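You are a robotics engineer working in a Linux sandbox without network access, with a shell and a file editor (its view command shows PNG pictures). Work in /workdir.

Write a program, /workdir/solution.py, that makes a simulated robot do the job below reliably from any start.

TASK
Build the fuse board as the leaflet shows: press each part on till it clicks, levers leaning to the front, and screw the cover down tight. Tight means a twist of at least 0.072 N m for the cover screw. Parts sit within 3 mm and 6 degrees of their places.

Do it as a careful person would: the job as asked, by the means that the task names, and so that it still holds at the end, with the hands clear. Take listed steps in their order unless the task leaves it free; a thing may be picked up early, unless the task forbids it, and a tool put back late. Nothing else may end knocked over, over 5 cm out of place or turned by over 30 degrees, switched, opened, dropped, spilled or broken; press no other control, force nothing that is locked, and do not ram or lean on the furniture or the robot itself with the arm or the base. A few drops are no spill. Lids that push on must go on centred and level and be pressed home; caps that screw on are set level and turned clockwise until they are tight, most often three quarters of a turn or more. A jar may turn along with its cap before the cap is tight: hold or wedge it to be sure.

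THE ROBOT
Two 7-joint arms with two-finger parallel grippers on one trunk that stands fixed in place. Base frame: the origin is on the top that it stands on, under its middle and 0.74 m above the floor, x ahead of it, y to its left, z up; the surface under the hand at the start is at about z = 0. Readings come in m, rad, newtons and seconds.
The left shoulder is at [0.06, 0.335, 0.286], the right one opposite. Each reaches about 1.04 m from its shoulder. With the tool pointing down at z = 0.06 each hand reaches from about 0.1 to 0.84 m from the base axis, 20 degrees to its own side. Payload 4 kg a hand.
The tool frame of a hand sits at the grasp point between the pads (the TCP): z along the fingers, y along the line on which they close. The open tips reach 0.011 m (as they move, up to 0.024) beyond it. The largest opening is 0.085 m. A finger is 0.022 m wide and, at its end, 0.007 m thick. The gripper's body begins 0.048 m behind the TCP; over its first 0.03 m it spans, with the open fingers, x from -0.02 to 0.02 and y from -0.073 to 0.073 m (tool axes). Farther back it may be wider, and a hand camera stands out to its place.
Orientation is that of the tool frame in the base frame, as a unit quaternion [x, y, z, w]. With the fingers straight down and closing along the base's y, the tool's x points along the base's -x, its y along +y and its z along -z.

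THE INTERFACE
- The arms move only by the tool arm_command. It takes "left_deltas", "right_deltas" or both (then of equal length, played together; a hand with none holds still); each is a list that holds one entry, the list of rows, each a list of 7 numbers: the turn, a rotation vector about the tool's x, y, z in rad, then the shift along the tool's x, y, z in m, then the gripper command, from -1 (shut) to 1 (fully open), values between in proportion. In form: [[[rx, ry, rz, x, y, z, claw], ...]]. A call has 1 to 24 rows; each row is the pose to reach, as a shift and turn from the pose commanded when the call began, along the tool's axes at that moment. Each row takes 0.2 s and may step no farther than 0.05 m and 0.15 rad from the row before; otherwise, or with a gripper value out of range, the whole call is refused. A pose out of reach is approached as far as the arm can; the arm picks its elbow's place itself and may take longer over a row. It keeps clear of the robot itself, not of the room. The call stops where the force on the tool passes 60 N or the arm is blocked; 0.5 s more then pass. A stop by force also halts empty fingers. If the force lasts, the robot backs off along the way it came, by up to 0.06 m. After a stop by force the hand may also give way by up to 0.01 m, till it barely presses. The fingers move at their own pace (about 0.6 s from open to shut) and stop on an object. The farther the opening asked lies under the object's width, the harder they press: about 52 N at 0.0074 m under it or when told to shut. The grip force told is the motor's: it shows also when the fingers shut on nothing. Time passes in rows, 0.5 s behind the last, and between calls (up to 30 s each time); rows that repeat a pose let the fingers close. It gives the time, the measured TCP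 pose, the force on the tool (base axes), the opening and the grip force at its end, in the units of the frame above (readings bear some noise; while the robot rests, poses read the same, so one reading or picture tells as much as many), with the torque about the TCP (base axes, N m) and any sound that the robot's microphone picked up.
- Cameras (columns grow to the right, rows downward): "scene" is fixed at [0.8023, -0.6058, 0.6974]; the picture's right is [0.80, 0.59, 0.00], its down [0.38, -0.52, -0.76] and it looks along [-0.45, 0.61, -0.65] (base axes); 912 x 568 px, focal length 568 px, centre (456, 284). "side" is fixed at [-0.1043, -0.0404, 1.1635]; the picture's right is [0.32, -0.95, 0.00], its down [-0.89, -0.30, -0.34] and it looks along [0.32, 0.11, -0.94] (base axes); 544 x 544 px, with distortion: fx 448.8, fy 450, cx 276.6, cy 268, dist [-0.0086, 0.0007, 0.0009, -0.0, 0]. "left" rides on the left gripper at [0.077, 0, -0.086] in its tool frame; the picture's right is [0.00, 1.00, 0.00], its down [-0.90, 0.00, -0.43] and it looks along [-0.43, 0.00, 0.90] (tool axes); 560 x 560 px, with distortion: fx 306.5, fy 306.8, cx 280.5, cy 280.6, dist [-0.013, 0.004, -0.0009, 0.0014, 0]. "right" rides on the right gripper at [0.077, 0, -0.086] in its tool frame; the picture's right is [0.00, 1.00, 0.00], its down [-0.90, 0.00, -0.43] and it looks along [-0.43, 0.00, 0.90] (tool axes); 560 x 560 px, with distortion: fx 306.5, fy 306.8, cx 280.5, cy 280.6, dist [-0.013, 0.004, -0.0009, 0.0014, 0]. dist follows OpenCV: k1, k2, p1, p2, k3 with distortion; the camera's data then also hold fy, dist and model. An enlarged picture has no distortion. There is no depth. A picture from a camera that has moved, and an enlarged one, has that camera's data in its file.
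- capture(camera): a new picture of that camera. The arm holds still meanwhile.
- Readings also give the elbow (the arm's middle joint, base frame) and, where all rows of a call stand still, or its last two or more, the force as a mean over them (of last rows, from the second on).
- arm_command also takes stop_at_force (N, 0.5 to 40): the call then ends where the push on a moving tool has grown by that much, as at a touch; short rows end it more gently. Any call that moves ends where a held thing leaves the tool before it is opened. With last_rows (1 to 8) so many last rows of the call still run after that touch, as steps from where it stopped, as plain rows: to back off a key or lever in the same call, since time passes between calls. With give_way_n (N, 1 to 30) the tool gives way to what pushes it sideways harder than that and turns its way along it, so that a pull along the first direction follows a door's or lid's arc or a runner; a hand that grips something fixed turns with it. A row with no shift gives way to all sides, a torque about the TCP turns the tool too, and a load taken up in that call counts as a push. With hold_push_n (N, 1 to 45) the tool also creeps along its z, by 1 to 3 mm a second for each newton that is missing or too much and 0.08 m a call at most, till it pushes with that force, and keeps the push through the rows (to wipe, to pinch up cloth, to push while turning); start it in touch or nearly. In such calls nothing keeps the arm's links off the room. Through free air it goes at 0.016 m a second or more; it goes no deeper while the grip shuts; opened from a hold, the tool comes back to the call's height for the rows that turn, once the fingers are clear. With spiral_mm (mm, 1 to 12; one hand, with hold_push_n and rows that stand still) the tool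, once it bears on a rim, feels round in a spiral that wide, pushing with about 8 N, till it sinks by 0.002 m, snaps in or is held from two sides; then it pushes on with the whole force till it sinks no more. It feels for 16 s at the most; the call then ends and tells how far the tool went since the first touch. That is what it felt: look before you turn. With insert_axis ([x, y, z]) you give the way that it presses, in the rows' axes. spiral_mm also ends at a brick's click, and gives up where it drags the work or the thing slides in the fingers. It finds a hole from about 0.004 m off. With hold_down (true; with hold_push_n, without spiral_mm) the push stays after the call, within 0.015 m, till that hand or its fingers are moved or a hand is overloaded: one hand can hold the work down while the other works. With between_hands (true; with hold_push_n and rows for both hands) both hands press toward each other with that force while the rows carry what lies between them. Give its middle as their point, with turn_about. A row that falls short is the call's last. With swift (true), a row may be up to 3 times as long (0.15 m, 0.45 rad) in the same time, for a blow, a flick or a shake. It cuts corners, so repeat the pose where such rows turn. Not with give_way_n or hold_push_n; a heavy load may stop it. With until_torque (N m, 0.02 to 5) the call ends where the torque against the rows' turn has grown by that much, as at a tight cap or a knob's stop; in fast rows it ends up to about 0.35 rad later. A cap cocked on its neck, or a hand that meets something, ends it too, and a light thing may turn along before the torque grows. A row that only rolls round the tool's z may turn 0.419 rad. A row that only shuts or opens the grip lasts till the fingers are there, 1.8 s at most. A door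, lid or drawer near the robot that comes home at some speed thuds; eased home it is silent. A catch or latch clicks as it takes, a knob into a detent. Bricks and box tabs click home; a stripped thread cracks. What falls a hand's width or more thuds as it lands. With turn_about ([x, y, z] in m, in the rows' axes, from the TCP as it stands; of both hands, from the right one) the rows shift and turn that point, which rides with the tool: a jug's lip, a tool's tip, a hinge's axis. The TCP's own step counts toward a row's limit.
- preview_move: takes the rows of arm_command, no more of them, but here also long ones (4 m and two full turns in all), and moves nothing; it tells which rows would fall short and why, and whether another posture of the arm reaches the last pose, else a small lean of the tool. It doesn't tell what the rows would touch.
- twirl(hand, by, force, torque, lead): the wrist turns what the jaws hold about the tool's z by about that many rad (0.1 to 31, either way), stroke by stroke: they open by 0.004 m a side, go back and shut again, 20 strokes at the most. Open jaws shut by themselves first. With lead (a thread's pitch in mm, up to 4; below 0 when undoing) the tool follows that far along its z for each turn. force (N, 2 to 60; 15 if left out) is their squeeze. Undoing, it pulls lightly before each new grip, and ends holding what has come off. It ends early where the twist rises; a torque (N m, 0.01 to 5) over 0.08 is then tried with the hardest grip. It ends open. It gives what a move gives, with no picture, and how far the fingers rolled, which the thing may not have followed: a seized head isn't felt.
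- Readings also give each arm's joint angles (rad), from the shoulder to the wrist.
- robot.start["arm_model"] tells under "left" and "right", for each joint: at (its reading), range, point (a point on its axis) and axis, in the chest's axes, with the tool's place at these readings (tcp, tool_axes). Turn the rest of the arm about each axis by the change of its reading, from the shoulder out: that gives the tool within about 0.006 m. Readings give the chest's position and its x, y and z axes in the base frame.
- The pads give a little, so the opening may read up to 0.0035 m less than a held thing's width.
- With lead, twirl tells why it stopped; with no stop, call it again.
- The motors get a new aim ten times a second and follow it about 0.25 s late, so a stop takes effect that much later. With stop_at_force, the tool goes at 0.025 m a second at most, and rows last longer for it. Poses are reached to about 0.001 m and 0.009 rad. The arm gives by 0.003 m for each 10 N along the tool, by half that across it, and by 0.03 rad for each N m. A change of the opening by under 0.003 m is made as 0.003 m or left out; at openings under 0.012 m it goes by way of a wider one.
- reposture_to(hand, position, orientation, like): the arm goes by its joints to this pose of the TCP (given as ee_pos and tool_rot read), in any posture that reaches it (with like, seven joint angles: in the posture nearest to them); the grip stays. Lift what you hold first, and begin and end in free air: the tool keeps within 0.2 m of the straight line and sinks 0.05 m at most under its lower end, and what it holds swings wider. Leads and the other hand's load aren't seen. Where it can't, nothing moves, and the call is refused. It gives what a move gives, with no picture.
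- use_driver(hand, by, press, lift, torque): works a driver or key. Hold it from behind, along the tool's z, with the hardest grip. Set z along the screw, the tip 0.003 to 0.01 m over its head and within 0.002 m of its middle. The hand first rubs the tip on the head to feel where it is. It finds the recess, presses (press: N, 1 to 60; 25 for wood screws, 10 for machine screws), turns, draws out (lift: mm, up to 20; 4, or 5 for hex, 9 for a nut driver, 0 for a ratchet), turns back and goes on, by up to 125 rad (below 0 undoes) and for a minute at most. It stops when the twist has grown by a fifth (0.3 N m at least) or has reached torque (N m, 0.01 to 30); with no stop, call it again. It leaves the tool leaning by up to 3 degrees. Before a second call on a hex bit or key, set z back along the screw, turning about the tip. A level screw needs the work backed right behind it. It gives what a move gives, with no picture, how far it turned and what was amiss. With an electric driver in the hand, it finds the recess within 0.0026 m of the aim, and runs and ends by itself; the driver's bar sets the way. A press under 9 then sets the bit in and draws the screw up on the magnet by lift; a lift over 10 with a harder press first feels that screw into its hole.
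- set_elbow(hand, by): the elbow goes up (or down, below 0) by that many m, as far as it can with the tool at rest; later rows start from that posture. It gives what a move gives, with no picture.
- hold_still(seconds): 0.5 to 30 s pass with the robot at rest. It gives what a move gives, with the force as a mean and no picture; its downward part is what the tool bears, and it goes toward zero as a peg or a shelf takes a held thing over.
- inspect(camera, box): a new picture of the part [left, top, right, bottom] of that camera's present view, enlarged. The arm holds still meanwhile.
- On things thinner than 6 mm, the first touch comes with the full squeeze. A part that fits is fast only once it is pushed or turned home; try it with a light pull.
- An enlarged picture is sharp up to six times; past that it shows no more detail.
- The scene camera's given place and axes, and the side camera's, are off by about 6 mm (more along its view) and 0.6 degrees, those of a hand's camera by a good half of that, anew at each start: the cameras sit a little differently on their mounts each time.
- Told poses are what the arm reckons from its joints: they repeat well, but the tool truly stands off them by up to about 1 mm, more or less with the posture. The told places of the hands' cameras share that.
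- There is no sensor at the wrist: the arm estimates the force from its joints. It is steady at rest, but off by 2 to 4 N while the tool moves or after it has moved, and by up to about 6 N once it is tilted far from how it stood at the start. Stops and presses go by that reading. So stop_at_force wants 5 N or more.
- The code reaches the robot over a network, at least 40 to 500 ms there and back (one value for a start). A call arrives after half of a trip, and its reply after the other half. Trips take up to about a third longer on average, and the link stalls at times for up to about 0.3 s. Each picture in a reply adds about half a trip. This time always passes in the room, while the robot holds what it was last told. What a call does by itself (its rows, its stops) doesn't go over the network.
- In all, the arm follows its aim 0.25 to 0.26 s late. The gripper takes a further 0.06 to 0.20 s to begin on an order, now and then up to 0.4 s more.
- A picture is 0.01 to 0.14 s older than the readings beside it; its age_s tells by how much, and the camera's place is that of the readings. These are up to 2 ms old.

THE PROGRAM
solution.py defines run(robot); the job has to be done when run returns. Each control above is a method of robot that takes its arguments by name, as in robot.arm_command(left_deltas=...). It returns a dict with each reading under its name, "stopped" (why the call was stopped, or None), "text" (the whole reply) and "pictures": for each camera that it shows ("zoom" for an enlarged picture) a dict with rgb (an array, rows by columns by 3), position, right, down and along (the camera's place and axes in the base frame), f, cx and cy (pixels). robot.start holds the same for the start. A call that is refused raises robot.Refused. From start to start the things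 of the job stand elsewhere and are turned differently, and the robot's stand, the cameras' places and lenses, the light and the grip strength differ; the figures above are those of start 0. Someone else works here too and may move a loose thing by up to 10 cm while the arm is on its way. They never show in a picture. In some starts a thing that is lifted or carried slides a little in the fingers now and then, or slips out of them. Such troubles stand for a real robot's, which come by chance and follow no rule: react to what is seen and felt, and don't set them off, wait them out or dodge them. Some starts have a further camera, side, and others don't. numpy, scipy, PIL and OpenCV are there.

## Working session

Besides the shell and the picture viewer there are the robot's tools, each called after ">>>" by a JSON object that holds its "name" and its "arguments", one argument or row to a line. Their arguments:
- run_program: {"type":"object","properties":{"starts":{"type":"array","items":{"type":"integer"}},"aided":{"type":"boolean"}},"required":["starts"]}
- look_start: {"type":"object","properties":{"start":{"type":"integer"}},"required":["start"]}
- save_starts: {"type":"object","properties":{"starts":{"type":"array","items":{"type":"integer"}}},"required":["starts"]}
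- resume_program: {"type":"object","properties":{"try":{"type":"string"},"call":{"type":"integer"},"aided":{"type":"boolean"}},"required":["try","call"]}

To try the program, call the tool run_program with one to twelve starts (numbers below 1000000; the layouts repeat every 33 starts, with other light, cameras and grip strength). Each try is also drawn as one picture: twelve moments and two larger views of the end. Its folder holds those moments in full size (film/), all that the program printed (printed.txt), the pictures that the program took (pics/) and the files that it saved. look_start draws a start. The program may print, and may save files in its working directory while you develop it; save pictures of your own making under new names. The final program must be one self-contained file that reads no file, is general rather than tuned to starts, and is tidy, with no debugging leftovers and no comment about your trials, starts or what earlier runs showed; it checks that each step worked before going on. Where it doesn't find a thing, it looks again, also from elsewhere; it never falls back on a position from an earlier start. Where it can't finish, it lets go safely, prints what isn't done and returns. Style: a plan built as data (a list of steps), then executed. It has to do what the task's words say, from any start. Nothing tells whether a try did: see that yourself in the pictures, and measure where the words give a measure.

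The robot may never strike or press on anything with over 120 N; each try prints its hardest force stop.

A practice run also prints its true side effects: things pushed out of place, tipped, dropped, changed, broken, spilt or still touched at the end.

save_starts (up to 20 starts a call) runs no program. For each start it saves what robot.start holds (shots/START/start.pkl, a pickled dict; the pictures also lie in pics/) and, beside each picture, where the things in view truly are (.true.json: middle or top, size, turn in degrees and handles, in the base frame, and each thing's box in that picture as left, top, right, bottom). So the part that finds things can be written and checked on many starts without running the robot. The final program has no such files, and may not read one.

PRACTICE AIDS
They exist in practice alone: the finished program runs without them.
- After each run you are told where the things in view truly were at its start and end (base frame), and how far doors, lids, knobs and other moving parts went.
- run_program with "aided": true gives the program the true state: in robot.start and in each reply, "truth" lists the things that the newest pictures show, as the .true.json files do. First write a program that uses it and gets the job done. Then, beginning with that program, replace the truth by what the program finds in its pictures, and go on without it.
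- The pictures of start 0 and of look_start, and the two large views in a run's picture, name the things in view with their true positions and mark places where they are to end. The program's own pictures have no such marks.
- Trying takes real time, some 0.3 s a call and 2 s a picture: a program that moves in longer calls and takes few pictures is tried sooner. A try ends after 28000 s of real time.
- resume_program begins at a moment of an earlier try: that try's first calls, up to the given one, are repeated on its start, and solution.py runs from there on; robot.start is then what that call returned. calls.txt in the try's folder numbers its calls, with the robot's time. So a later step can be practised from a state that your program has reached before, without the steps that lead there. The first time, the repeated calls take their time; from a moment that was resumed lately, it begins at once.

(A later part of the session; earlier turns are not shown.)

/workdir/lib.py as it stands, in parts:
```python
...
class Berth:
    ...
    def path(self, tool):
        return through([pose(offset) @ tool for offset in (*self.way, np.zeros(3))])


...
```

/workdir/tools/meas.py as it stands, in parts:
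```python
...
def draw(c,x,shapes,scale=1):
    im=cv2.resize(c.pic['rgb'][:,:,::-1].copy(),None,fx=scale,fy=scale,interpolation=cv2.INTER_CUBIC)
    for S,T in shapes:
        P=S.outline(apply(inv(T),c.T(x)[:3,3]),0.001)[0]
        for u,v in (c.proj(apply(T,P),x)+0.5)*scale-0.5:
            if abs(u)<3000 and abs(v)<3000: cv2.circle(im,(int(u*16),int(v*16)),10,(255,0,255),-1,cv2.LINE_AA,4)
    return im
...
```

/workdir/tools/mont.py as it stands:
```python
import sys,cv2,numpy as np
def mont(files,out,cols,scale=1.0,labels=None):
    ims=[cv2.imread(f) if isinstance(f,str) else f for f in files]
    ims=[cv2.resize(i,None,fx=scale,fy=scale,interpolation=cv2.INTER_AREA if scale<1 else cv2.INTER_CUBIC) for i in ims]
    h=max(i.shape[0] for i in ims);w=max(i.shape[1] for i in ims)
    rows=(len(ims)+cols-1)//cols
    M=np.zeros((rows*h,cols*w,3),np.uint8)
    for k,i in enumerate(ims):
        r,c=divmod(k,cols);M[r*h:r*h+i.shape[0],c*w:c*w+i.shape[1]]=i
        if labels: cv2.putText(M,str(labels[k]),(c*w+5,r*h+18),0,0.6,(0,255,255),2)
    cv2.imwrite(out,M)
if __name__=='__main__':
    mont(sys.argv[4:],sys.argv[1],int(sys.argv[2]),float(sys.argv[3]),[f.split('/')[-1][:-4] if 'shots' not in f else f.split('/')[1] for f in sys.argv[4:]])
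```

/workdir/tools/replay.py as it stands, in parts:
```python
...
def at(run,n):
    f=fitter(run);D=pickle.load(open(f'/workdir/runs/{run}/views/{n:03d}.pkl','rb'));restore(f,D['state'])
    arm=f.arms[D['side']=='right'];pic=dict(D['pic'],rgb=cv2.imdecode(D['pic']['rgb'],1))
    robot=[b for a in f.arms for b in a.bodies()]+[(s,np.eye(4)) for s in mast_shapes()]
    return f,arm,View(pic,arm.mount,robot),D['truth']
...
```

```bash
cd /workdir; cat src/j_hands.py src/k_fitter.py src/z_plan.py
```

```text
# ---------------------------------------------------------------- taking, passing on and setting down

TOUCH = 9                           # newtons by which the push grows when the hand meets something


class Hands:
    """Gets a thing into the grip that its berth calls for."""

    def __init__(self, planner, pilot, scout):
        self.planner, self.pilot, self.scout = planner, pilot, scout

    def holder(self, thing):
        return next((arm for arm in self.planner.arms if arm.load is thing), None)

    def arrive(self, arm, path, alone=True):
        """Brings the tool to the start of a short path that it has to follow next."""
        if not self.pilot.travel(arm, path[0], path, alone):
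            raise Snag(f"no route for the {arm.side} arm")

    def see_load(self, arm):
        """Looks at what a hand holds. Gives the view, and whether the thing could be made out in it."""
        thing, before = arm.load, arm.load.middle
        if not arm.grips(arm.grip):
            raise Snag(f"the {thing.name} is no longer held as it was")
        view = self.scout.look(arm, *(thing.middle, 0.045) if thing.shape.radius < 0.02 else ())
        support = self.scout.sense_load(arm, view)
        return view, support > (0.45 if np.linalg.norm(thing.middle - before) < 4 * MM else 0.62)

    def check_load(self, arm):
        """The same in free air, where a thing that can't be made out is laid down to be taken anew. Gives the view."""
        thing, (view, clear) = arm.load, self.see_load(arm)
        if not clear:
            arm.play([arm.pose] * 2)
            if arm.grips(arm.grip):
                self.lay_down(arm)
                self.scout.search(thing)
            raise Snag(f"the {thing.name} can't be made out in the hand")
        return view

    def approach(self, thing, holds):
        """Brings a hand over a thing for the first of the (arm, grip) that has a route, and gives that pair or None."""
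        for arm, grip in itertools.islice(holds, 6):
            path, arm.claw = descent(thing.pose @ grip.pose), grip.ready
            if self.pilot.travel(arm, path[0], path):
                return arm, grip
        return None

    def pick(self, thing, arm, grip):
        """Takes the thing over which the hand hovers."""
        for _ in range(3):
            before = thing.pose
            if not self.scout.respot(arm, thing):
                self.scout.search(thing)
            distance, angle = gap(before, thing.pose)
            tool = thing.pose @ grip.pose
            if gap(arm.pose, raised(tool, HOVER))[0] > 0.02 or angle > 0.3 or self.planner.fits(arm, thing, thing.pose, grip) == math.inf:
                raise Snag(f"the {thing.name} is not as it was")
            arm.go(raised(tool, HOVER))
            if distance < 5 * MM:
                break
        if arm.feel(tool, TOUCH) and arm.pose[2, 3] > tool[2, 3] + 2.5 * MM:
            arm.go(raised(tool, HOVER))
            raise Snag(f"the hand met something over the {thing.name}")
        arm.set_claw(0)
        if not arm.grips(grip):
            width = arm.opening
            arm.set_claw(max(grip.ready, width + SLACK))
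            arm.go(raised(tool, HOVER))
            raise Snag(f"the fingers shut to {width:.0f} mm at the {thing.name}")
        thing.nest, thing.home = None, thing.pose if thing.home is None else thing.home
        arm.hold(thing, grip)
        arm.go(raised(arm.pose, HOVER), 0.012)
        self.check_load(arm)

    def let_go(self, arm, opening, at):
        """Leaves the held thing at a pose, and rises clear of it."""
        thing = arm.load
        arm.hold(None, None)
        thing.pose = at
        arm.set_claw(opening)
        arm.rise(HOVER)

    def set_down(self, arm, at):
        """Sets the held thing on the bench."""
        thing = arm.load
        self.arrive(arm, descent(at @ arm.grip.pose))
        self.scout.review(self.check_load(arm), thing)
        tool = at @ arm.grip.pose
        if not self.scout.vacant(thing, at) or gripper_shape(arm.grip.width).lowest(tool) < 0:
            raise Snag(f"the {thing.name} can't be set down as planned")
        arm.go(raised(tool, HOVER))
        resting = arm.force
        if not arm.feel(raised(tool, 6 * MM), TOUCH):
            arm.feel(raised(tool, -3 * MM), 5, 1.2 * MM)
        if arm.pose[2, 3] > tool[2, 3] + 5 * MM:
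            arm.go(raised(tool, HOVER))
            raise Snag(f"something is under the {thing.name}")
        arm.ease(resting)
        self.let_go(arm, arm.grip.ready, at)
        if not self.scout.respot(arm, thing):
            self.scout.search(thing)

    def lay_down(self, arm):
        """Lowers what a hand holds, however it sits there, till it touches a free part of the bench, and lets go."""
        thing = arm.load
        for tool in itertools.islice(self.planner.clearings(arm), 5):
            top = raised(tool, thing.shape.radius + HOVER)
            if np.allclose(tool[:2], arm.pose[:2]) or self.pilot.travel(arm, top, through([top, tool])):
                resting = arm.force
                arm.feel(tool, 6)
                arm.ease(resting)
                return self.let_go(arm, FULL_OPENING, thing.pose)
        raise Stuck(f"there is no place to set the {thing.name} down")

    def hand_over(self, giver, meeting):
        thing, taker, grip = giver.load, self.planner.other(giver), meeting.grip
        self.arrive(giver, advance(meeting.pose @ giver.grip.pose)[::-1])
        taker.claw = grip.ready
        self.arrive(taker, advance(thing.pose @ grip.pose), alone=False)
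        giver.play([giver.pose])
        self.check_load(giver)
        if not self.planner.compatible(giver.grip, grip, 2 * SNUG):
            raise Snag(f"the {thing.name} has slid too far to be handed over")
        frame, starts = pose(thing.middle, taker.pose[:3, :3]), steps(x=(-3.5, 0, 3.5), y=(-3, 0, 3))
        tool = best_fit(thing.shape, thing.pose, [self.scout.look(taker)], frame, np.repeat([1.5 * MM, 0.01], 3), starts, ()).pose @ grip.pose
        taker.go(clear := tool @ shift(z=-STANDOFF))
        if not taker.feel(tool, TOUCH):
            taker.set_claw(0)
        if taker.claw or not taker.grips(grip):
            taker.set_claw(grip.ready)
            taker.go(clear)
            raise Snag(f"the {taker.side} hand didn't get hold of the {thing.name}")
        giver.set_claw(giver.grip.ready)
        giver.hold(None, None)
        taker.hold(thing, grip)
        giver.go(giver.pose @ shift(z=-STANDOFF), 0.015)

    def clear_away(self, blocker, thing):
        """Moves a part that is in the way to a free place well away from a thing."""
        everyway = [(arm, grip, grip.cost) for arm in self.planner.arms for grip in blocker.grips]
        if not (hold := self.approach(blocker, (hold[:2] for hold in self.planner.holds(blocker, blocker.pose, everyway)))):
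            raise Stuck(f"the {blocker.name} is in the way and can't be reached")
        self.pick(blocker, *hold)
        self.put_aside(hold[0], thing.middle)

    def put_aside(self, arm, away_from=None):
        everyway = [(each, grip, grip.cost) for each in self.planner.arms for grip in arm.load.grips]
        if (at := self.planner.stopover(arm, thing := arm.load, arm.grip, everyway, away_from)) is not None:
            return self.set_down(arm, at)
        self.lay_down(arm)
        self.scout.search(thing)

    def bring(self, thing, berth):
        """Ends with the thing held over its berth. Gives the arm, and the pose that the thing is to get."""
        planner = self.planner
        for arm in planner.arms:
            if arm.load not in (None, thing):
                self.put_aside(arm)
        finishers = planner.finishers(thing, berth)
        for _ in range(12):
            if not (arm := self.holder(thing)):
                if hold := self.approach(thing, planner.first_holds(thing, finishers)):
                    self.pick(thing, *hold)
                elif blocker := planner.blocker(thing):
                    self.clear_away(blocker, thing)
                else:
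                    self.scout.search(thing)
                    raise Snag(f"no way to take the {thing.name} is found")
            elif docking := planner.docking(arm, thing, arm.grip, berth):
                self.arrive(arm, berth.path(docking[1] @ arm.grip.pose))
                self.check_load(arm)
                if planner.docking(arm, thing, arm.grip, replace(berth, poses=[docking[1]])):
                    return arm, docking[1]
            elif meeting := planner.meeting(arm, thing, arm.grip, finishers):
                self.hand_over(arm, meeting)
            elif (at := planner.stopover(arm, thing, arm.grip, finishers)) is not None \
                    or (at := planner.stopover(arm, thing, arm.grip, planner.turners(thing, finishers))) is not None:
                self.set_down(arm, at)
            else:
                self.put_aside(arm)
        raise Snag(f"the {thing.name} doesn't get into a good grip")

    def take_stock(self):
        """After a snag: finds out whether what was held still is."""
        for arm in self.planner.arms:
            arm.play([arm.pose] * 2)
            if (thing := arm.load) and not arm.grips(arm.grip):
                if arm.opening > 3:
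                    self.lay_down(arm)
                arm.hold(None, None)
                arm.set_claw(FULL_OPENING)
                self.scout.search(thing)


# ---------------------------------------------------------------- the steps of the job

HARDEST_PUSH = 52                   # newtons
TWIST = 0.16                        # N m to which the screws are done up
SEATED = 2.4 * MM, 4 * DEG          # how far from its place a part may be seen to sit
HEAD = np.array([0, 0, 20 * MM])    # the top of a screw
PROBES = np.array([(0, 0), (0, 0), (1, 0), (-1, 0), (0, 1), (0, -1)]) * 0.7 * MM


class Landing:
    """Guides a thing to its berth under the eyes of both hands, measuring it against a fixed anchor."""

    def __init__(self, hands, thing, berth, anchor, span=0.11):
        self.hands, self.scout, self.thing, self.berth, self.anchor, self.span = hands, hands.scout, thing, berth, anchor, span
        self.arm, self.target = hands.bring(thing, berth)
        foot = thing.shape.skin[thing.shape.skin[:, 2] < 0.051]
        self.marks = foot[::len(foot) // 40]
        self.helper = hands.pilot.watch(self.arm, self.target, apply(self.target, self.marks))
        self.tool, self.top, self.resting = self.target @ self.arm.grip.pose, self.arm.pose[2, 3], self.arm.force

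    @property
    def height(self):
        """Of the thing above its place."""
        return self.arm.pose[2, 3] - self.tool[2, 3]

    def back_out(self, reason):
        self.arm.rise(max(self.top - self.arm.pose[2, 3], 0))
        raise Snag(f"the {self.thing.name} {reason}")

    def views(self, *arms):
        here, there = (apply(T, self.marks.mean(0)) for T in (self.thing.pose, self.target))
        return [self.scout.look(arm, (here + there) / 2, self.span + np.linalg.norm(here - there) / 2) for arm in arms if arm]

    def locate(self):
        """Finds where the held thing is, and so where the tool has to go. Gives the thing's pose."""
        if not self.arm.grips(self.arm.grip):
            self.back_out("is no longer held as it was")
        seen = self.scout.gauge(self.thing, [self.hands.see_load(self.arm)[0], *self.views(self.helper)], self.anchor, self.arm)
        self.tool = self.target @ inv(seen.pose) @ self.arm.pose
        return seen.pose

    def descend(self):
        """Takes the thing along its way, and holds it exactly at the last point of that."""
        arm, way = self.arm, self.berth.way
        self.locate()
        if not self.hands.planner.docking(arm, self.thing, arm.grip, replace(self.berth, poses=[self.target])):
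            self.back_out("has slid in the fingers")
        arm.go(pose(way[0]) @ self.tool)
        arm.trim(pose(way[0]) @ self.tool)
        arm.heard = ""
        for offset in way[1:]:
            if arm.feel(pose(offset) @ self.tool, TOUCH):
                self.back_out(f"met something {self.height / MM:.0f} mm above its place")
        self.align()

    def align(self, aside=(0, 0)):
        """Holds the thing at the last point of its way, or a little aside from that."""
        arm = self.arm
        for _ in range(3):
            offset = shift(*aside) @ pose(self.berth.way[-1])
            errors = np.abs(apply(self.locate(), self.marks) - apply(offset @ self.target, self.marks)).max(0)
            if errors.max() > 9 * MM:
                self.back_out("has slid in the fingers")
            if np.all(errors < (0.6 * MM, 0.6 * MM, 2 * MM)):
                break
            arm.play([offset @ self.tool])
            arm.trim(offset @ self.tool)
        self.resting = arm.force

    def realign(self, aside=(0, 0)):
        self.arm.rise(self.berth.way[-1][2] - self.height)
        self.align(aside)

    def touch(self, force=7, depth=5 * MM):
        """Goes straight down till it touches, aiming no lower than depth under the place."""
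        self.arm.feel(raised(self.arm.pose, -self.height - depth), force, 1.5 * MM)

    def press(self):
        """Pushes straight down, ever harder, till there is a click. Tells whether there was one."""
        arm = self.arm
        self.touch()
        for push in range(15, 2 * HARDEST_PUSH, 7):
            if "snap" in arm.heard or arm.force[2] - self.resting[2] > HARDEST_PUSH:
                break
            arm.bear(min(push, HARDEST_PUSH + 6), self.resting)
        arm.ease(self.resting)
        return "snap" in arm.heard

    def release(self):
        """Lets go, and finds how the thing then sits."""
        self.arm.ease(self.resting)
        self.hands.let_go(self.arm, self.arm.grip.width + SLACK, self.target)
        self.thing.loose, self.thing.seen = False, None
        seen = self.scout.gauge(self.thing, self.views(self.arm, self.helper), self.anchor)
        self.thing.pose = seen.pose
        return seen


class Fitter:
    def __init__(self, robot, things):
        self.things = {thing.name: thing for thing in things}
        self.arms, self.box = [Arm(robot, "left"), Arm(robot, "right")], self.things["box"]
        self.planner = Planner(self.arms, self.box, things, [(shape, np.eye(4)) for shape in mast_shapes()])
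        self.pilot = Pilot(self.planner)
        self.scout = Scout(self.planner, self.pilot)
        self.hands = Hands(self.planner, self.pilot, self.scout)

    def berth(self, place, way, twins=(UPRIGHT,), lean=17 * DEG, frame=None):
        """A berth from a place and a way in, given in mm in the frame of the box or in another one."""
        frame = self.box.pose if frame is None else frame
        return Berth([frame @ pose(np.multiply(place, MM)) @ twin for twin in twins], np.multiply(way, MM) @ self.box.pose[:3, :3].T, lean)

    def beside(self, thing, place):
        """The place of a module, moved left as far as its neighbour needs."""
        places = np.subtract(place, np.outer(np.arange(0, 2.1, 0.4), X))
        fitted = [(other.shape, other.pose) for other in self.things.values() if other.part and not other.loose and other is not self.box]
        rooms = thing.shape.clearance(self.box.pose @ np.array([pose(each * MM) for each in places]), fitted, SNUG)
        return places[np.argmax(np.minimum(rooms, -0.3 * MM))]

    def survey(self):
        self.scout.survey()

    def press_on(self, name, place, way, twins=(UPRIGHT,)):
        landing = Landing(self.hands, self.things[name], self.berth(place, way, twins), self.box)
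        landing.descend()
        if not landing.press():
            landing.back_out("didn't click")
        landing.release()

    def press_on_rail(self, name, place, way):
        self.press_on(name, self.beside(self.things[name], place), way)

    def put_on_cover(self, name, place, way):
        landing = Landing(self.hands, self.things[name], self.berth(place, way, lean=35 * DEG), self.box, span=0.19)
        landing.descend()
        landing.touch(TOUCH)
        landing.release()

    def set_screw(self, name, place, way):
        cover = self.things["cover"]
        landing = Landing(self.hands, self.things[name], self.berth(place, way, ROUND, 47 * DEG, cover.pose), cover, span=0.045)
        landing.descend()
        for probe in PROBES[1:]:
            landing.touch(5, 3.5 * MM)
            if landing.height < MM:
                break
            landing.realign(probe)
        else:
            landing.back_out("doesn't go into its hole")
        landing.release()

    def over_head(self, screw, driver, way):
        """The most upright berth in which an arm can hold the driver's tip to a screw."""
        head = apply(screw.pose, HEAD)
        for lean in (0, 3, 6, 9):
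            poses = [pose(head) @ turn(unit(np.cross(Z, arm.chain.shoulder - head)) * lean * DEG) @ spun
                     for arm in self.arms[:2 if lean else 1] for spun in ROUND]
            if self.planner.finishers(driver, berth := Berth(poses, np.multiply(way, MM), 15 * DEG, let_go=False)):
                return berth
        raise Stuck(f"the {screw.name} is out of the screwdriver's reach")

    def tighten(self, name, way):
        screw, driver = self.things[name], self.things["screwdriver"]
        landing = Landing(self.hands, driver, self.over_head(screw, driver, way), self.things["cover"], span=0.05)
        landing.descend()
        self.pilot.park(self.planner.other(landing.arm))
        raise Stuck("ready")

    def put_back(self, name):
        tool = self.things[name]
        self.hands.set_down(*self.hands.bring(tool, Berth([tool.home], np.array([HOVER * Z]), 50 * DEG)))

    def withdraw(self):
        for arm in self.arms:
            self.pilot.park(arm)


# ---------------------------------------------------------------- the plan

MODULES = {"isolator": "red", "surge module": "orange", "earth leakage trip": "black", "purple breaker": "purple",
           "blue breaker": "blue", "grey breaker": "grey", "yellow breaker": "yellow", "green breaker": "green", "blank": "dark"}
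SCREWS = {"left screw": -SCREW_X, "right screw": SCREW_X}
ONTO_RAIL = [(-5, 0, 92), (-5, 0, 30), (-0.2, 0, 25), (0, 0, 11)]
TRIES = 6


def make_things():
    holder = Thing("screw holder", holder_shape((-HOLDER_X, HOLDER_X)), [UPRIGHT], bulk=holder_shape(), loose=False, part=False)
    return [Thing("box", box_shape(), [UPRIGHT], loose=False), holder, screw("left screw", holder, -HOLDER_X), screw("right screw", holder, HOLDER_X),
            Thing("leaflet", leaflet_shape(), [shift(y=-95 * MM)], bulk=leaflet_bulk(), loose=False, part=False),
            *itertools.starmap(module, MODULES.items()), bar("green bar", "green"), bar("blue bar", "blue"), busbar(), cover(), driver()]


def make_plan():
    """The steps in the leaflet's order: a label, what to do, and with what. Places are in mm in the frame of the box."""
    plan = [("find everything", Fitter.survey, {})]
    plan += [(f"press on the {name}", Fitter.press_on, dict(name=name, place=(x, TRAY_Y, 30.5), way=[(0, 0, 60), (0, 0, 10)], twins=[UPRIGHT, HALF_TURN]))
             for name, x in (("green bar", -TRAY_X), ("blue bar", TRAY_X))]
    plan += [(f"press on the {name}", Fitter.press_on_rail, dict(name=name, place=(SLOTS[colour][0], RAIL_Y, 9), way=ONTO_RAIL))
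             for name, colour in MODULES.items()]
    plan += [("press on the busbar", Fitter.press_on, dict(name="busbar", place=(-27, -52, 51.5), way=[(0, 0, 50), (0, 0, 12)])),
             ("put on the cover", Fitter.put_on_cover, dict(name="cover", place=(0, 0, 40), way=[(0, 0, 62), (0, 0, 4)]))]
    plan += [(f"set the {name} in its hole", Fitter.set_screw, dict(name=name, place=(x, 0, 28), way=[(0, 0, 40), (0, 0, 11.5)]))
             for name, x in SCREWS.items()]
    plan += [(f"tighten the {name}", Fitter.tighten, dict(name=name, way=[(0, 0, 40), (0, 0, 6)])) for name in SCREWS]
    return plan + [("put the screwdriver back", Fitter.put_back, dict(name="screwdriver")), ("take the hands away", Fitter.withdraw, {})]


def carry_out(fitter, action, arguments):
    """Does one step, taking it up again after each snag."""
    for attempt in range(TRIES):
        try:
            if attempt:
                fitter.hands.take_stock()
            return action(fitter, **arguments)
        except Snag as snag:
            print(f"  {snag}")
    raise Stuck("it went wrong too often")


def run(robot):
    fitter, plan = Fitter(robot, make_things()), make_plan()
    for index, (label, action, arguments) in enumerate(plan):
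        print(label)
        try:
            carry_out(fitter, action, arguments)
        except Stuck as reason:
            print(f"Stopped: {reason}. Not done: {'; '.join(step[0] for step in plan[index:])}.")
            return
    print("The fuse board is built.")
```

```bash
cd /workdir; cat tools/devrun.py tools/build.py tools/replay.py tools/summ.py tools/tr.sh tools/ed.py tmp/a3.py
```

```text
# ================================================================ development harness
import pickle as _pk, time as _tm, os as _os, sys as _sys, traceback as _tb, builtins as _bi, resource as _rs
_CFG = eval(open('/workdir/tmp/cfg.txt').read())
_LOG = open('trace.txt', 'w'); _ST = dict(calls=0, t=0.0, pic=None, truth={}, fitter=None); _VIEWS = []
np.set_printoptions(precision=1, suppress=True, linewidth=200)
def _t(*a): _bi.print(f"[{_ST['calls']} {_ST['t']:.0f}s]", *a, file=_LOG, flush=True)
def print(*a):
    _t('##', *a)
    if _CFG.get('echo'): _bi.print(*a)
class _Spy:
    def __init__(s, r): s.r, s.Refused, s.start = r, r.Refused, r.start
    def __getattr__(s, n):
        def f(**k):
            _ST['calls'] += 1
            o = getattr(s.r, n)(**k); _ST['t'] = o.get('time_s', _ST['t'])
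            for t in o.get('truth') or []: _ST['truth'][t['name']] = t
            side = k.get('hand') or k.get('camera') or ('left' if 'left_deltas' in k else 'right')
            if side not in ('left', 'right'): return o
            rows = k.get(side + '_deltas', [[]])[0]
            extra = [l for l in o['text'].split('\n') if not l.startswith(('left_', 'right_', 'chest', 'time_s', 'left j', 'right j'))]
            if n not in ('capture', 'inspect'):
                _t(' ', side[0], n.replace('arm_command', 'mv'), len(rows), {a: b for a, b in k.items() if a not in ('left_deltas', 'right_deltas', 'hand', 'position', 'orientation', 'like')} or '',
                   np.array(o[side + '_ee_pos']) * 1000, 'F', np.array(o[side + '_ft_force']), 'op %.1f' % (o[side + '_opening'] * 1000), 'g', o[side + '_gripper_force'],
                   *(['q', np.array(o[side + '_joint angles'])] if len(rows) > 6 and not k.get('stop_at_force') or not rows else []), *extra)
            return o
        return f
def _wrap(cls, name, after):
    old = getattr(cls, name)
    def new(self, *a, **k):
        t = _tm.process_time(); r = old(self, *a, **k); after(self, r, _tm.process_time() - t, *a, **k); return r
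    setattr(cls, name, new)
def _state(f):
    return dict(things={t.name: (t.pose, t.loose, t.seen and (t.seen.grade, next(i for i, x in enumerate(t.templates) if x is t.seen.template), t.seen.shown), t.nest is not None, t.home) for t in f.planner.things},
                arms=[(a.mount.copy(), a.load and a.load.name, a.grip and vars(a.grip), a.claw, a.pose, a.q, a.opening) for a in f.arms], bench=f.planner.bench,
                fix=[(s.vertices, T) for s, T in f.planner.fixtures[2:]], calls=_ST['calls'], extra={k: v for k, v in vars(f).items() if isinstance(v, (dict, set)) and k != 'things'})
def _restore(f, S):
    for t in f.planner.things:
        t.pose, t.loose, s, nest, t.home = S['things'][t.name]; t.nest = t.nest if nest else None
        t.seen = s and Sighting(s[0], t.pose, t.templates[s[1]], s[2])
    for a, (m, load, grip, claw, *_) in zip(f.arms, S['arms']):
        a.mount[:] = m; a.claw = claw; a.load = load and f.things[load]; a.grip = grip and Grip(**grip)
    f.planner.bench = S['bench']; f.planner.fixtures += [(Shape([('', v)]), T) for v, T in S['fix']]; _ST['calls'] = S['calls']; vars(f).update(S.get('extra', {}))
def _looked(self, v, dt, arm, *a, **k):
    _t('  look', arm.side, len(_VIEWS)); _VIEWS.append(0)
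    pic = dict(v.picture, rgb=cv2.imencode('.png', v.picture['rgb'])[1])
    _pk.dump(dict(pic=pic, side=arm.side, state=_state(_ST['fitter']), truth=dict(_ST['truth'])), open('views/%03d.pkl' % (len(_VIEWS) - 1), 'wb'))
def _found(self, r, dt, things, *a, **k): _t('  find %.1fs' % dt, *[f"{t.name}:{t.seen.grade:.2f}@{t.middle * 1000}" if t in r else t.name + ':NONE' for t in things])
def _sensed(self, r, dt, arm, *a, **k):
    near = min(arm.load.grips, key=lambda g: np.dot(gap(g.pose, arm.grip.pose), (1, .03))); D = inv(near.pose @ shift(z=.02)) @ arm.grip.pose @ shift(z=.02)
    _t('  in hand %.1fs' % dt, arm.load.name, 'support %.2f' % r, D[:3, 3] * 1000, rotvec(D) / DEG)
_wrap(Scout, 'look', _looked); _wrap(Scout, 'find', _found); _wrap(Scout, 'sense_load', _sensed)
_wrap(Scout, 'anchor', lambda s, r, dt, v, t: _ST.setdefault('anch', []).append('None' if r is None else str((apply(r, t.middle) - t.middle) @ t.pose[:3, :3] * 1000)))
_oldinit = Landing.__init__
def _init(self, *a, **k): _ST['L'] = self; _oldinit(self, *a, **k); _t('  helper', self.helper and (self.helper.side, (self.helper.pose[:3, 2] @ self.target[:3, :3]).round(1)))
Landing.__init__ = _init
def _gauged(s, r, dt, thing, views, anchor, holder=None):
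    T = _ST['L'].target if 'L' in _ST else thing.pose; B = s.box.pose[:3, :3]; tr = _ST['truth'].get(_TN.get(thing.name, thing.name))
    _t('  gauge' if holder else '## seat', '%.2f' % r.support, (r.pose - T)[:3, 3] @ B * 1000, rotvec(r.pose @ inv(T)) @ B / DEG, 'anch', *_ST.pop('anch', []),
       *(['true', (tr['centre'] - apply(T, thing.shape.middle)) @ B * 1000] if tr else []))
_TN = {'green bar': 'green terminal bar', 'blue bar': 'blue terminal bar', 'isolator': 'main isolator', 'blank': 'blank module', 'cover': 'fuse board cover', 'screwdriver': 'green screwdriver'}
_wrap(Scout, 'gauge', _gauged)
_wrap(Scout, 'calibrate', lambda s, r, dt, *a: _t('  cal', s.box.pose[:2, 3] * 1000, *[a.mount * 1000 for a in s.planner.arms]))
_wrap(Planner, 'route', lambda s, r, dt, *a: (r is None or dt > 1.5) and _t('  route %.1fs' % dt, 'NONE' if r is None else len(r)))
_wrap(Hands, 'approach', lambda s, r, dt, *a: _t('  approach %.1fs' % dt, r and (r[0].side, r[1].width, round(r[1].cost, 2), round(math.degrees(math.acos(min(1, -r[0].pose[2, 2])))))))
_carry = carry_out
def run(robot):
    _os.makedirs('views', exist_ok=True); t0 = _tm.time(); spy = _Spy(robot); first = 0; start = int(_os.getcwd().split('start')[-1])
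    if 'resume' in _CFG:
        d, first = _CFG['resume']; spy.start = {**_pk.load(open(f'/workdir/runs/{d}/start.pkl', 'rb')), **{k: v for k, v in robot.start.items() if k != 'pictures'}}
    _pk.dump(_pk.load(open(f'/workdir/runs/{d}/start.pkl', 'rb')) if first else dict(robot.start), open('start.pkl', 'wb'))
    f = _ST['fitter'] = Fitter(spy, make_things()); plan = make_plan(); snags = 0
    if first:
        o = _pk.load(open('start.pkl', 'rb'))
        for a in f.arms: a.camera = Arm(type('R', (), dict(start=o)), a.side).camera
        _restore(f, _pk.load(open(f'/workdir/runs/{d}/state{first}.pkl', 'rb')))
    try:
        if 'exp' in _CFG: return experiment(f, robot)
        for i, (label, action, arguments) in enumerate(plan):
            if i < first or i not in _CFG.get('steps', range(99)): continue
            _pk.dump(_state(f), open(f'state{i}.pkl', 'wb'))
            if i >= _CFG.get('until', 99): break
            print('STEP', i, label); _carry(f, action, arguments)
        _t('## END')
    except Stuck as e:
        _t('## STUCK', e); _bi.print('STUCK', e)
        if hasattr(f, 'give_up'): f.give_up()
    except Exception: _t('## CRASH', _tb.format_exc()); _bi.print('CRASH')
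    _t('## cpu %.0f wall %.0f mem %d' % (_tm.process_time(), _tm.time() - t0, _rs.getrusage(0).ru_maxrss // 1024))
import glob,sys
src=''.join(open(f).read() for f in sorted(glob.glob('/workdir/src/*.py')))
open('/workdir/lib.py','w').write(src)
if len(sys.argv)>1: open('/workdir/solution.py','w').write(src+''.join(open(f).read() for f in sys.argv[1:] if f!='final'))
from dev import *
TN={'green bar':'green terminal bar','blue bar':'blue terminal bar','isolator':'main isolator','blank':'blank module','cover':'fuse board cover','screwdriver':'green screwdriver'}
_F={}
def restore(f,S):
    for t in f.planner.things:
        t.pose,t.loose,s,*m=S['things'].get(t.name,(None,t.loose,None))
        if m: t.nest=(f.things['screw holder'],shift(-.022 if 'left' in t.name else .022,0,.006)) if m[0] else None
        t.seen=s and Sighting(s[0],t.pose,t.templates[s[1]],s[2])
    for a,(m,load,grip,claw,P,q,op) in zip(f.arms,S['arms']):
        a.mount[:]=m;a.claw=claw;a.load=load and f.things[load];a.grip=grip and Grip(**grip);a.pose=P;a.q=q;a.opening=op
    f.planner.bench=S['bench'];f.planner.fixtures[2:]=[(Shape([('',v)]),T) for v,T in S['fix']]
def fitter(run):
    if run not in _F:
        st=pickle.load(open(f'/workdir/runs/{run}/start.pkl','rb'))
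        _F[run]=Fitter(type('R',(),dict(start=st)),make_things())
    return _F[run]
def state(run,k):
    f=fitter(run);restore(f,pickle.load(open(f'/workdir/runs/{run}/state{k}.pkl','rb')));return f
def at(run,n):
    f=fitter(run);D=pickle.load(open(f'/workdir/runs/{run}/views/{n:03d}.pkl','rb'));restore(f,D['state'])
    arm=f.arms[D['side']=='right'];pic=dict(D['pic'],rgb=cv2.imdecode(D['pic']['rgb'],1))
    robot=[b for a in f.arms for b in a.bodies()]+[(s,np.eye(4)) for s in mast_shapes()]
    return f,arm,View(pic,arm.mount,robot),D['truth']
def nviews(run): return len(glob.glob(f'/workdir/runs/{run}/views/*.pkl'))
def tru(T,name): 
    t=T.get(TN.get(name,name));return t and np.array(t['centre'])
def runs(p): return sorted((d.split('/')[-1] for d in glob.glob(f'/workdir/runs/{p}*')),key=lambda d:(d.split('_')[0],int(d.split('start')[1])))
import sys,glob,re
for d in sorted(glob.glob(f'/workdir/runs/{sys.argv[1]}*'),key=lambda d:(d.split('_')[0],int(d.split('start')[1]))):
    out=[];step=''
    for l in open(d+'/trace.txt'):
        m=re.match(r'\[(\d+) (\d+)s\] ## (.*)',l)
        if not m: continue
        t=m.group(3).strip()
        if t.startswith('STEP'): step=t.split()[1]; continue
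        if t.startswith('clicked True'): continue
        if t.startswith('seat'):
            v=[float(x) for x in re.findall(r'-?\d+\.?\d*',t)]
            if '-v' not in sys.argv and max(map(abs,v[1:7]))<0.9 and v[0]>0.55: continue
            t=re.sub(r' +',' ',re.sub('anch.*?(true|$)',' T',t))
        out.append(f"{step}@{m.group(1)}:{t}" if not t.startswith(('END','cpu')) else t+(f' {m.group(2)}s' if t=='END' else ''))
    print(d.split('/')[-1],' | '.join(out))
#!/bin/bash
# tr.sh RUN from to : trace lines for calls from..to
awk -v a=$2 -v b=$3 '{s=$1; gsub(/\[/,"",s); if (s+0>=a && s+0<=b) print}' /workdir/runs/$1/trace.txt | sed -e 's/stopped in row \([0-9]*\).*changed by as much.*/STOP\1/' -e "s/{'stop_at_force': np.float64(\([0-9.]*\))}/saf\1/" -e "s/{'stop_at_force': \([0-9.]*\)}/saf\1/" -e 's/  */ /g' -e 's/\[ /[/g' | cut -c1-${W:-170}
def sub(p,*pairs):
    p='/workdir/'+p; s=open(p).read()
    for a,b in pairs:
        assert s.count(a)==1,(p,a,s.count(a)); s=s.replace(a,b)
    open(p,'w').write(s)
import sys; sys.path.insert(0,'/workdir/tools')
from replay import *
ims=[]
for a in sys.argv[1:]:
    run,n=a.split(':'); f,arm,v,T=at(run,int(n)); t=arm.load
    print(f.scout.sense_load(arm,v), arm.mount*1000)
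    ims.append(draw(v,[(t.shape,t.pose)],2,(t.middle+0.0*Z,300)))
ims+=[ims[0]*0]*(len(ims)%2)
cv2.imwrite('tmp/o.png',np.vstack([np.hstack(ims[i:i+2]) for i in range(0,len(ims),2)]))
```

```bash
cd /workdir; cat tools/dev.py; grep -n "STEP\|gauge\|in hand\|helper\|look\|##" runs/031_start0/trace.txt | sed -n 1,140p | cut -c1-200
```

```text
import sys,os,pickle,json,glob,time
sys.path[:0]=['/workdir','/workdir/tools']
os.environ['OMP_NUM_THREADS']=os.environ['OPENBLAS_NUM_THREADS']='1'
os.system('python /workdir/tools/build.py')
from lib import *
from mont import mont
np.set_printoptions(precision=2,suppress=True,linewidth=180)
RUNS={int(d.split('start')[1]):d for d in glob.glob('/workdir/runs/01[78]_start*')}
def load(s):
    L=pickle.load(open(RUNS[s]+'/log.pkl','rb'));return L[0]['start'],{l['tag']:l for l in L[1:]}
def truth(s):
    th={}
    ts=[t for f in glob.glob(f'/workdir/shots/{s}/pics/*.true.json') for t in json.load(open(f))['things']]
    if s in RUNS: ts+=[t for l in load(s)[1].values() for t in l['truth']]
    for t in ts:
        n=t['name']
        if n=='leaflet' and t['centre'][0]>0.8: continue
        if n=='cover screw': th.setdefault(n,{})[tuple(t['centre'])]=t
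        else: th[n]=t
    return th
def draw(v,bodies,scale=1,crop=None,bodies2=()):
    im=cv2.resize(v.picture['rgb'][:,:,::-1].copy(),None,fx=scale,fy=scale,interpolation=cv2.INTER_CUBIC)
    for bs,col in ((bodies,(255,0,255)),(bodies2,(255,255,0))):
      for S,T in bs:
        P=S.outline(apply(inv(T),v.pose[:3,3]),max(0.0005,v.grain(apply(T,S.middle))*3/scale))[0]
        if not len(P): continue
        for u,w in (v.project(apply(T,P))+0.5)*scale-0.5:
            if abs(u)<5000 and abs(w)<5000: cv2.circle(im,(int(u*16),int(w*16)),8,col,-1,cv2.LINE_AA,4)
    if crop is not None:
        P,h=crop;u,w=((v.project(np.asarray(P))+0.5)*scale).astype(int);im=cv2.copyMakeBorder(im,h,h,h,h,0)
        u=np.clip(u,0,560*scale);w=np.clip(w,0,560*scale);im=im[w:w+2*h,u:u+2*h].copy()
    return im
def xyz(T): return np.r_[T[:3,3]*1000,yaw_of(T)/DEG]
def truebox(s):
    c=np.mean(list(truth(s)['cover screw']),0);return shift(c[0],c[1])@turn(Z*(-90*DEG if s not in(16,22) else math.pi))@shift(.235,.09)
FING=Shape([block('',both(16),(k*42,k*75),(-90,12)) for k in(-1,1)]+[block('',both(37),both(37),(-100,-48))])
def views(s,tags=None):
    box,M=pickle.load(open('/workdir/tmp/CAL.pkl','rb'))[s];st,L=load(s)
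    return box,{t:View(l['pic'],M[l['side']].copy(),[(FING,pose(l['p'],l['R']))]) for t,l in L.items() if tags is None or t in tags}
NAMES={'blank module':'dark','green breaker':'green','yellow breaker':'yellow','grey breaker':'grey','blue breaker':'blue','purple breaker':'purple','earth leakage trip':'black','surge module':'orange','main isolator':'red'}
1:[43 0s] ## STEP 13 put on the cover
8:[49 130s]   look left 0
14:[54 139s]   look left 1
15:[54 139s]   in hand 8.3s cover support 0.61 [5.1 1.3 3.9] [ 0.3 -1.   0.2]
21:[60 159s]   look left 2
23:[60 159s] ##   the cover can't be made out in the hand
28:[64 165s]   look left 3
34:[69 175s]   look left 4
35:[69 175s]   in hand 0.6s cover support 0.73 [-5.3  0.7 -0.6] [-0.2  0.   0.1]
39:[73 185s]   look left 5
40:[73 185s]   in hand 0.7s cover support 0.76 [ 0.7  0.5 -0.2] [-0.  -0.1 -0.1]
43:[75 192s]   helper ('right', array([-0.3, -0.6, -0.8]))
44:[76 192s]   look left 6
45:[76 192s]   in hand 0.6s cover support 0.76 [ 0.7  0.4 -0.3] [-0.  -0.1 -0.1]
46:[77 192s]   look right 7
47:[77 192s]   gauge 0.79 [-8.1 -0.5 62.7] [-0.1 -0.2 -0.2] anch [ 0.2  0.2 -0. ] [-0.7 -0.2 -0.1] true [-8.6 -0.5 63. ]
52:[82 202s]   look left 8
53:[82 202s]   in hand 0.7s cover support 0.84 [ 3.6  0.6 -0.5] [-0.1 -0.1 -0. ]
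54:[83 202s]   look right 9
55:[83 202s]   gauge 0.79 [-1.3 -0.1  5. ] [0.3 0.2 0.3] anch [ 0.1  0.2 -0.1] [-1.1 -0.3  0.2] true [-0.6 -0.5  5. ]
57:[85 206s]   look left 10
58:[85 206s]   in hand 0.7s cover support 0.84 [ 3.4  0.2 -0.3] [-0.1 -0.1  0. ]
59:[86 206s]   look right 11
60:[86 206s]   gauge 0.81 [-0.4  0.3  3.3] [ 0.2  0.1 -0.2] anch [-0.1  0.5  0. ] [-1.  -0.3 -0.2] true [-0.6  0.5  3. ]
62:[88 210s]   look left 12
63:[88 210s]   in hand 0.6s cover support 0.84 [ 3.7  0.5 -0.3] [-0.2  0.   0. ]
64:[89 210s]   look right 13
65:[89 210s]   gauge 0.81 [-0.  -0.2  4.7] [-0.3 -0.2 -0.2] anch [0.  0.1 0. ] [-1.1 -0.2  0.1] true [ 0.4 -0.5  4. ]
70:[94 219s]   look left 14
71:[95 219s]   look right 15
72:[95 219s] ## seat 0.83 [ 0.4  0.4 -0.5] [0.  0.1 0.4] anch [ 0.2  0.1 -0. ] [-1.1 -0.2 -0.2] true [0.4 0.5 0. ]
73:[95 219s] ## STEP 14 set the left screw in its hole
78:[99 238s]   look right 16
79:[100 238s]   look right 17
84:[105 249s]   look right 18
85:[105 249s]   in hand 0.2s left screw support 0.89 [0.3 0.3 0.7] [0.5 0.1 0.2]
87:[107 252s]   look right 19
88:[107 252s]   in hand 0.2s left screw support 0.88 [-0.2  0.7  1.2] [0.4 0.4 0.2]
92:[110 263s]   helper ('left', array([-0.6,  0.2, -0.8]))
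93:[111 263s]   look right 20
94:[111 263s]   in hand 0.2s left screw support 0.88 [-1.1  0.7  2. ] [0.8 2.4 0.5]
95:[112 263s]   look left 21
96:[112 263s]   gauge 0.71 [-0.4  1.2 40.4] [ 2.2 -2.1  0.3] anch [-1.   0.2  0.2] [ 0.3 -0.  -1.8]
101:[117 270s]   look right 22
102:[117 270s]   in hand 0.2s left screw support 0.86 [-3.   1.1  0.5] [ 1.  -8.8  0.9]
103:[118 270s]   look left 23
104:[118 270s]   gauge 0.76 [-1.  -1.1  9.9] [ 1.9 -2.4  0.3] anch [-0.9  0.2  0.2] [-0.7 -0.3  0.5]
107:[121 274s]   look right 24
108:[121 274s]   in hand 0.2s left screw support 0.86 [-6.6  0.8  1.2] [ 1.1 -5.2  1.4]
109:[122 274s]   look left 25
110:[122 274s]   gauge 0.76 [-0.1 -1.8 15.1] [ 0.8 -3.6  0.5] anch [ 0.4 -1.   0.6] [-0.6 -0.4  0.2]
114:[126 279s]   look right 26
115:[126 279s]   in hand 0.2s left screw support 0.86 [-7.7  1.1  1.7] [-0.1 -4.5  0.9]
116:[127 279s]   look left 27
117:[127 279s]   gauge 0.77 [ 0.4 -0.8  8.7] [ 0.1 -2.3 -0.1] anch [ 0.1 -0.1 -2.1] [-0.7 -0.9  0.4]
122:[132 285s]   look right 28
123:[132 285s]   in hand 0.2s left screw support 0.84 [-8.4  1.8  4.2] [-0.7 -3.2  0.1]
124:[133 285s]   look left 29
125:[133 285s]   gauge 0.76 [ 0.7  0.3 19.3] [-0.2 -0.   0.3] anch [-0.8 -0.7  0.3] [-0.8 -1.   0.5]
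127:[135 288s]   look right 30
128:[135 288s]   in hand 0.2s left screw support 0.79 [-12.    2.3   8.9] [-0.8 -3.1 -0.2]
129:[136 288s]   look left 31
130:[136 288s]   gauge 0.75 [-1.   0.1 20.2] [ 0.1 -0.1 -0.9] anch [-0.8 -0.6  0.3] [-0.7 -1.   0.4]
133:[139 291s]   look right 32
134:[139 291s]   in hand 0.2s left screw support 0.81 [-10.4   1.8   9.8] [-0.8  1.  -0.7]
135:[140 291s]   look left 33
136:[140 291s]   gauge 0.75 [ 1.5  2.6 15.9] [ 1.6 -3.5 -0.6] anch [-0.6 -0.8  0.3] [0.2 1.6 0.2]
141:[145 297s]   look right 34
142:[145 297s]   in hand 0.2s left screw support 0.84 [-10.6   1.6  10.1] [-0.8  0.7 -1.5]
143:[146 297s]   look left 35
144:[146 297s]   gauge 0.75 [ 3.2  4.  17.1] [0.2 1.  0.1] anch [0.5 0.4 0.6] [ 1.7  1.8 -1.8]
147:[149 300s]   look right 36
148:[149 300s]   in hand 0.2s left screw support 0.81 [-11.    1.8  12.8] [-0.7  2.9 -1.2]
149:[150 300s]   look left 37
150:[150 300s]   gauge 0.77 [ 4.8  4.8 18.3] [ 1.7 -3.4 -0.4] anch [ 0.8 -0.6  0.4] [ 2.   1.9 -1.6]
153:[153 304s]   look right 38
154:[153 304s]   in hand 0.2s left screw support 0.83 [-11.3   1.5  14.1] [-0.7  3.1 -1.3]
155:[154 304s]   look left 39
156:[154 304s]   gauge 0.75 [ 3.5  6.2 19.9] [-1.   1.   1.2] anch [0.6 1.1 0.5] [ 2.   1.9 -1.6]
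162:[160 311s]   look right 40
163:[160 311s]   in hand 0.2s left screw support 0.84 [-9.5  1.4 14.2] [-1.4  4.3 -0.9]
164:[161 311s]   look left 41
165:[161 311s]   gauge 0.72 [-0.8  2.9 10. ] [ 0.9 -1.1 -0.4] anch [-1.5 -0.   0.4] [ 0.6 -0.1 -1.7]
170:[166 316s]   look right 42
171:[166 316s]   in hand 0.2s left screw support 0.79 [-7.5  2.9 10.9] [-1.3  4.4 -1. ]
172:[167 316s]   look left 43
173:[167 316s]   gauge 0.73 [ 3.7 -0.9  7.7] [-0.5 -0.9  0.4] anch [-1.7 -0.3  0.6] [ 0.4 -0.3 -1.3]
177:[171 320s]   look right 44
178:[171 320s]   in hand 0.2s left screw support 0.77 [-3.8  3.   9.8] [-1.7  4.8 -0.9]
179:[172 320s]   look left 45
180:[172 320s]   gauge 0.76 [ 0.6 -0.1 11. ] [ 0.4 -0.2 -0.4] anch [ 1.  -0.   0.5] [ 1.1 -0.5  0.4]
186:[178 327s]   look right 46
187:[178 327s]   in hand 0.2s left screw support 0.78 [-5.8  2.6  9.1] [-1.8  3.1 -1.2]
188:[179 327s]   look left 47
189:[179 327s]   gauge 0.78 [-0.2 -0.7 12.6] [-1.3  0.8 -0.1] anch [0.5 0.1 0.4] [ 1.  -0.6  0.6]
193:[183 331s]   look right 48
194:[183 331s]   in hand 0.2s left screw support 0.75 [-5.7  3.8 11.9] [-2.   4.4 -1.5]
195:[184 331s]   look left 49
196:[184 331s]   gauge 0.76 [ 0.6 -1.6 14.3] [ 1.2 -0.7  0.4] anch [ 0.6 -0.   0.5] [ 1.1 -0.7  0.6]
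200:[188 336s]   look right 50
201:[188 336s]   in hand 0.2s left screw support 0.83 [-7.3  4.7 11.7] [-1.3  3.7 -0.8]
202:[189 336s]   look left 51
203:[189 336s]   gauge 0.76 [-3.9 -2.6 13.7] [-0.5  1.4 -0.3] anch [ 0.7 -1.1  0.5] [1.2 1.3 0.2]
208:[194 341s]   look right 52
209:[194 341s]   in hand 0.2s left screw support 0.80 [-4.5  4.9  9. ] [-1.3  4.4 -0.7]
210:[195 341s]   look left 53
211:[195 341s]   gauge 0.72 [0.2 5.4 6.6] [0.1 0.2 0.1] anch [0.8 1.5 0.3] [1.  1.4 0.5]
217:[201 348s]   look right 54
218:[201 348s]   in hand 0.2s left screw support 0.86 [-3.6  5.3  4.6] [-1.1  5.7 -0.4]
219:[202 348s]   look left 55
220:[202 348s]   gauge 0.78 [ 2.  -2.3  9.9] [ 0.5 -1.7 -0. ] anch [ 0.8 -1.   0.3] [1.1 1.3 0.3]
225:[207 353s]   look right 56
226:[207 353s]   in hand 0.2s left screw support 0.87 [-5.4  5.6  3.2] [-1.2 -8.3 -0.8]
227:[208 353s]   look left 57
228:[208 353s]   gauge 0.74 [ 0.8  0.1 11. ] [ 0.5 -0.4 -0.2] anch [ 0.7 -1.   0.3] [1.1 1.3 0.3]
230:[209 356s] ##   the left screw doesn't go into its hole
245:[223 401s]   look right 58
248:[225 403s]   look right 59
252:[227 407s] ##   the right arm fell short
255:[229 410s] ## CRASH Traceback (most recent call last):
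257:    print('STEP', i, label); _carry(f, action, arguments)
264:    def _init(self, *a, **k): _ST['L'] = self; _oldinit(self, *a, **k); _t('  helper', self.helper and (self.helper.side, (self.helper.pose[:3, 2] @ self.target[:3, :3]).round(1)))
285:[229 410s] ## cpu 66 wall 384 mem 261
```

```bash
cd /workdir; cat > tmp/b1.py <<'E'
import sys; sys.path.insert(0,'/workdir/tools')
from replay import *
ims=[]
run=sys.argv[1]
for n in sys.argv[2:]:
    f,arm,v,T=at(run,int(n))
    ld=[a.load for a in f.arms if a.load]
    ims.append(draw(v,[(t.shape,t.pose) for t in ld],1,None,[(f.things['cover'].shape,f.things['cover'].pose)])[:560,:560])
ims=[cv2.resize(i,(560,560)) for i in ims]
ims+=[ims[0]*0]*(-len(ims)%3)
cv2.imwrite('tmp/o.png',np.vstack([np.hstack(ims[i:i+3]) for i in range(0,len(ims),3)]))
E
python tmp/b1.py 031_start0 17 18 20 21 22 23
```

```text
(no output)
```

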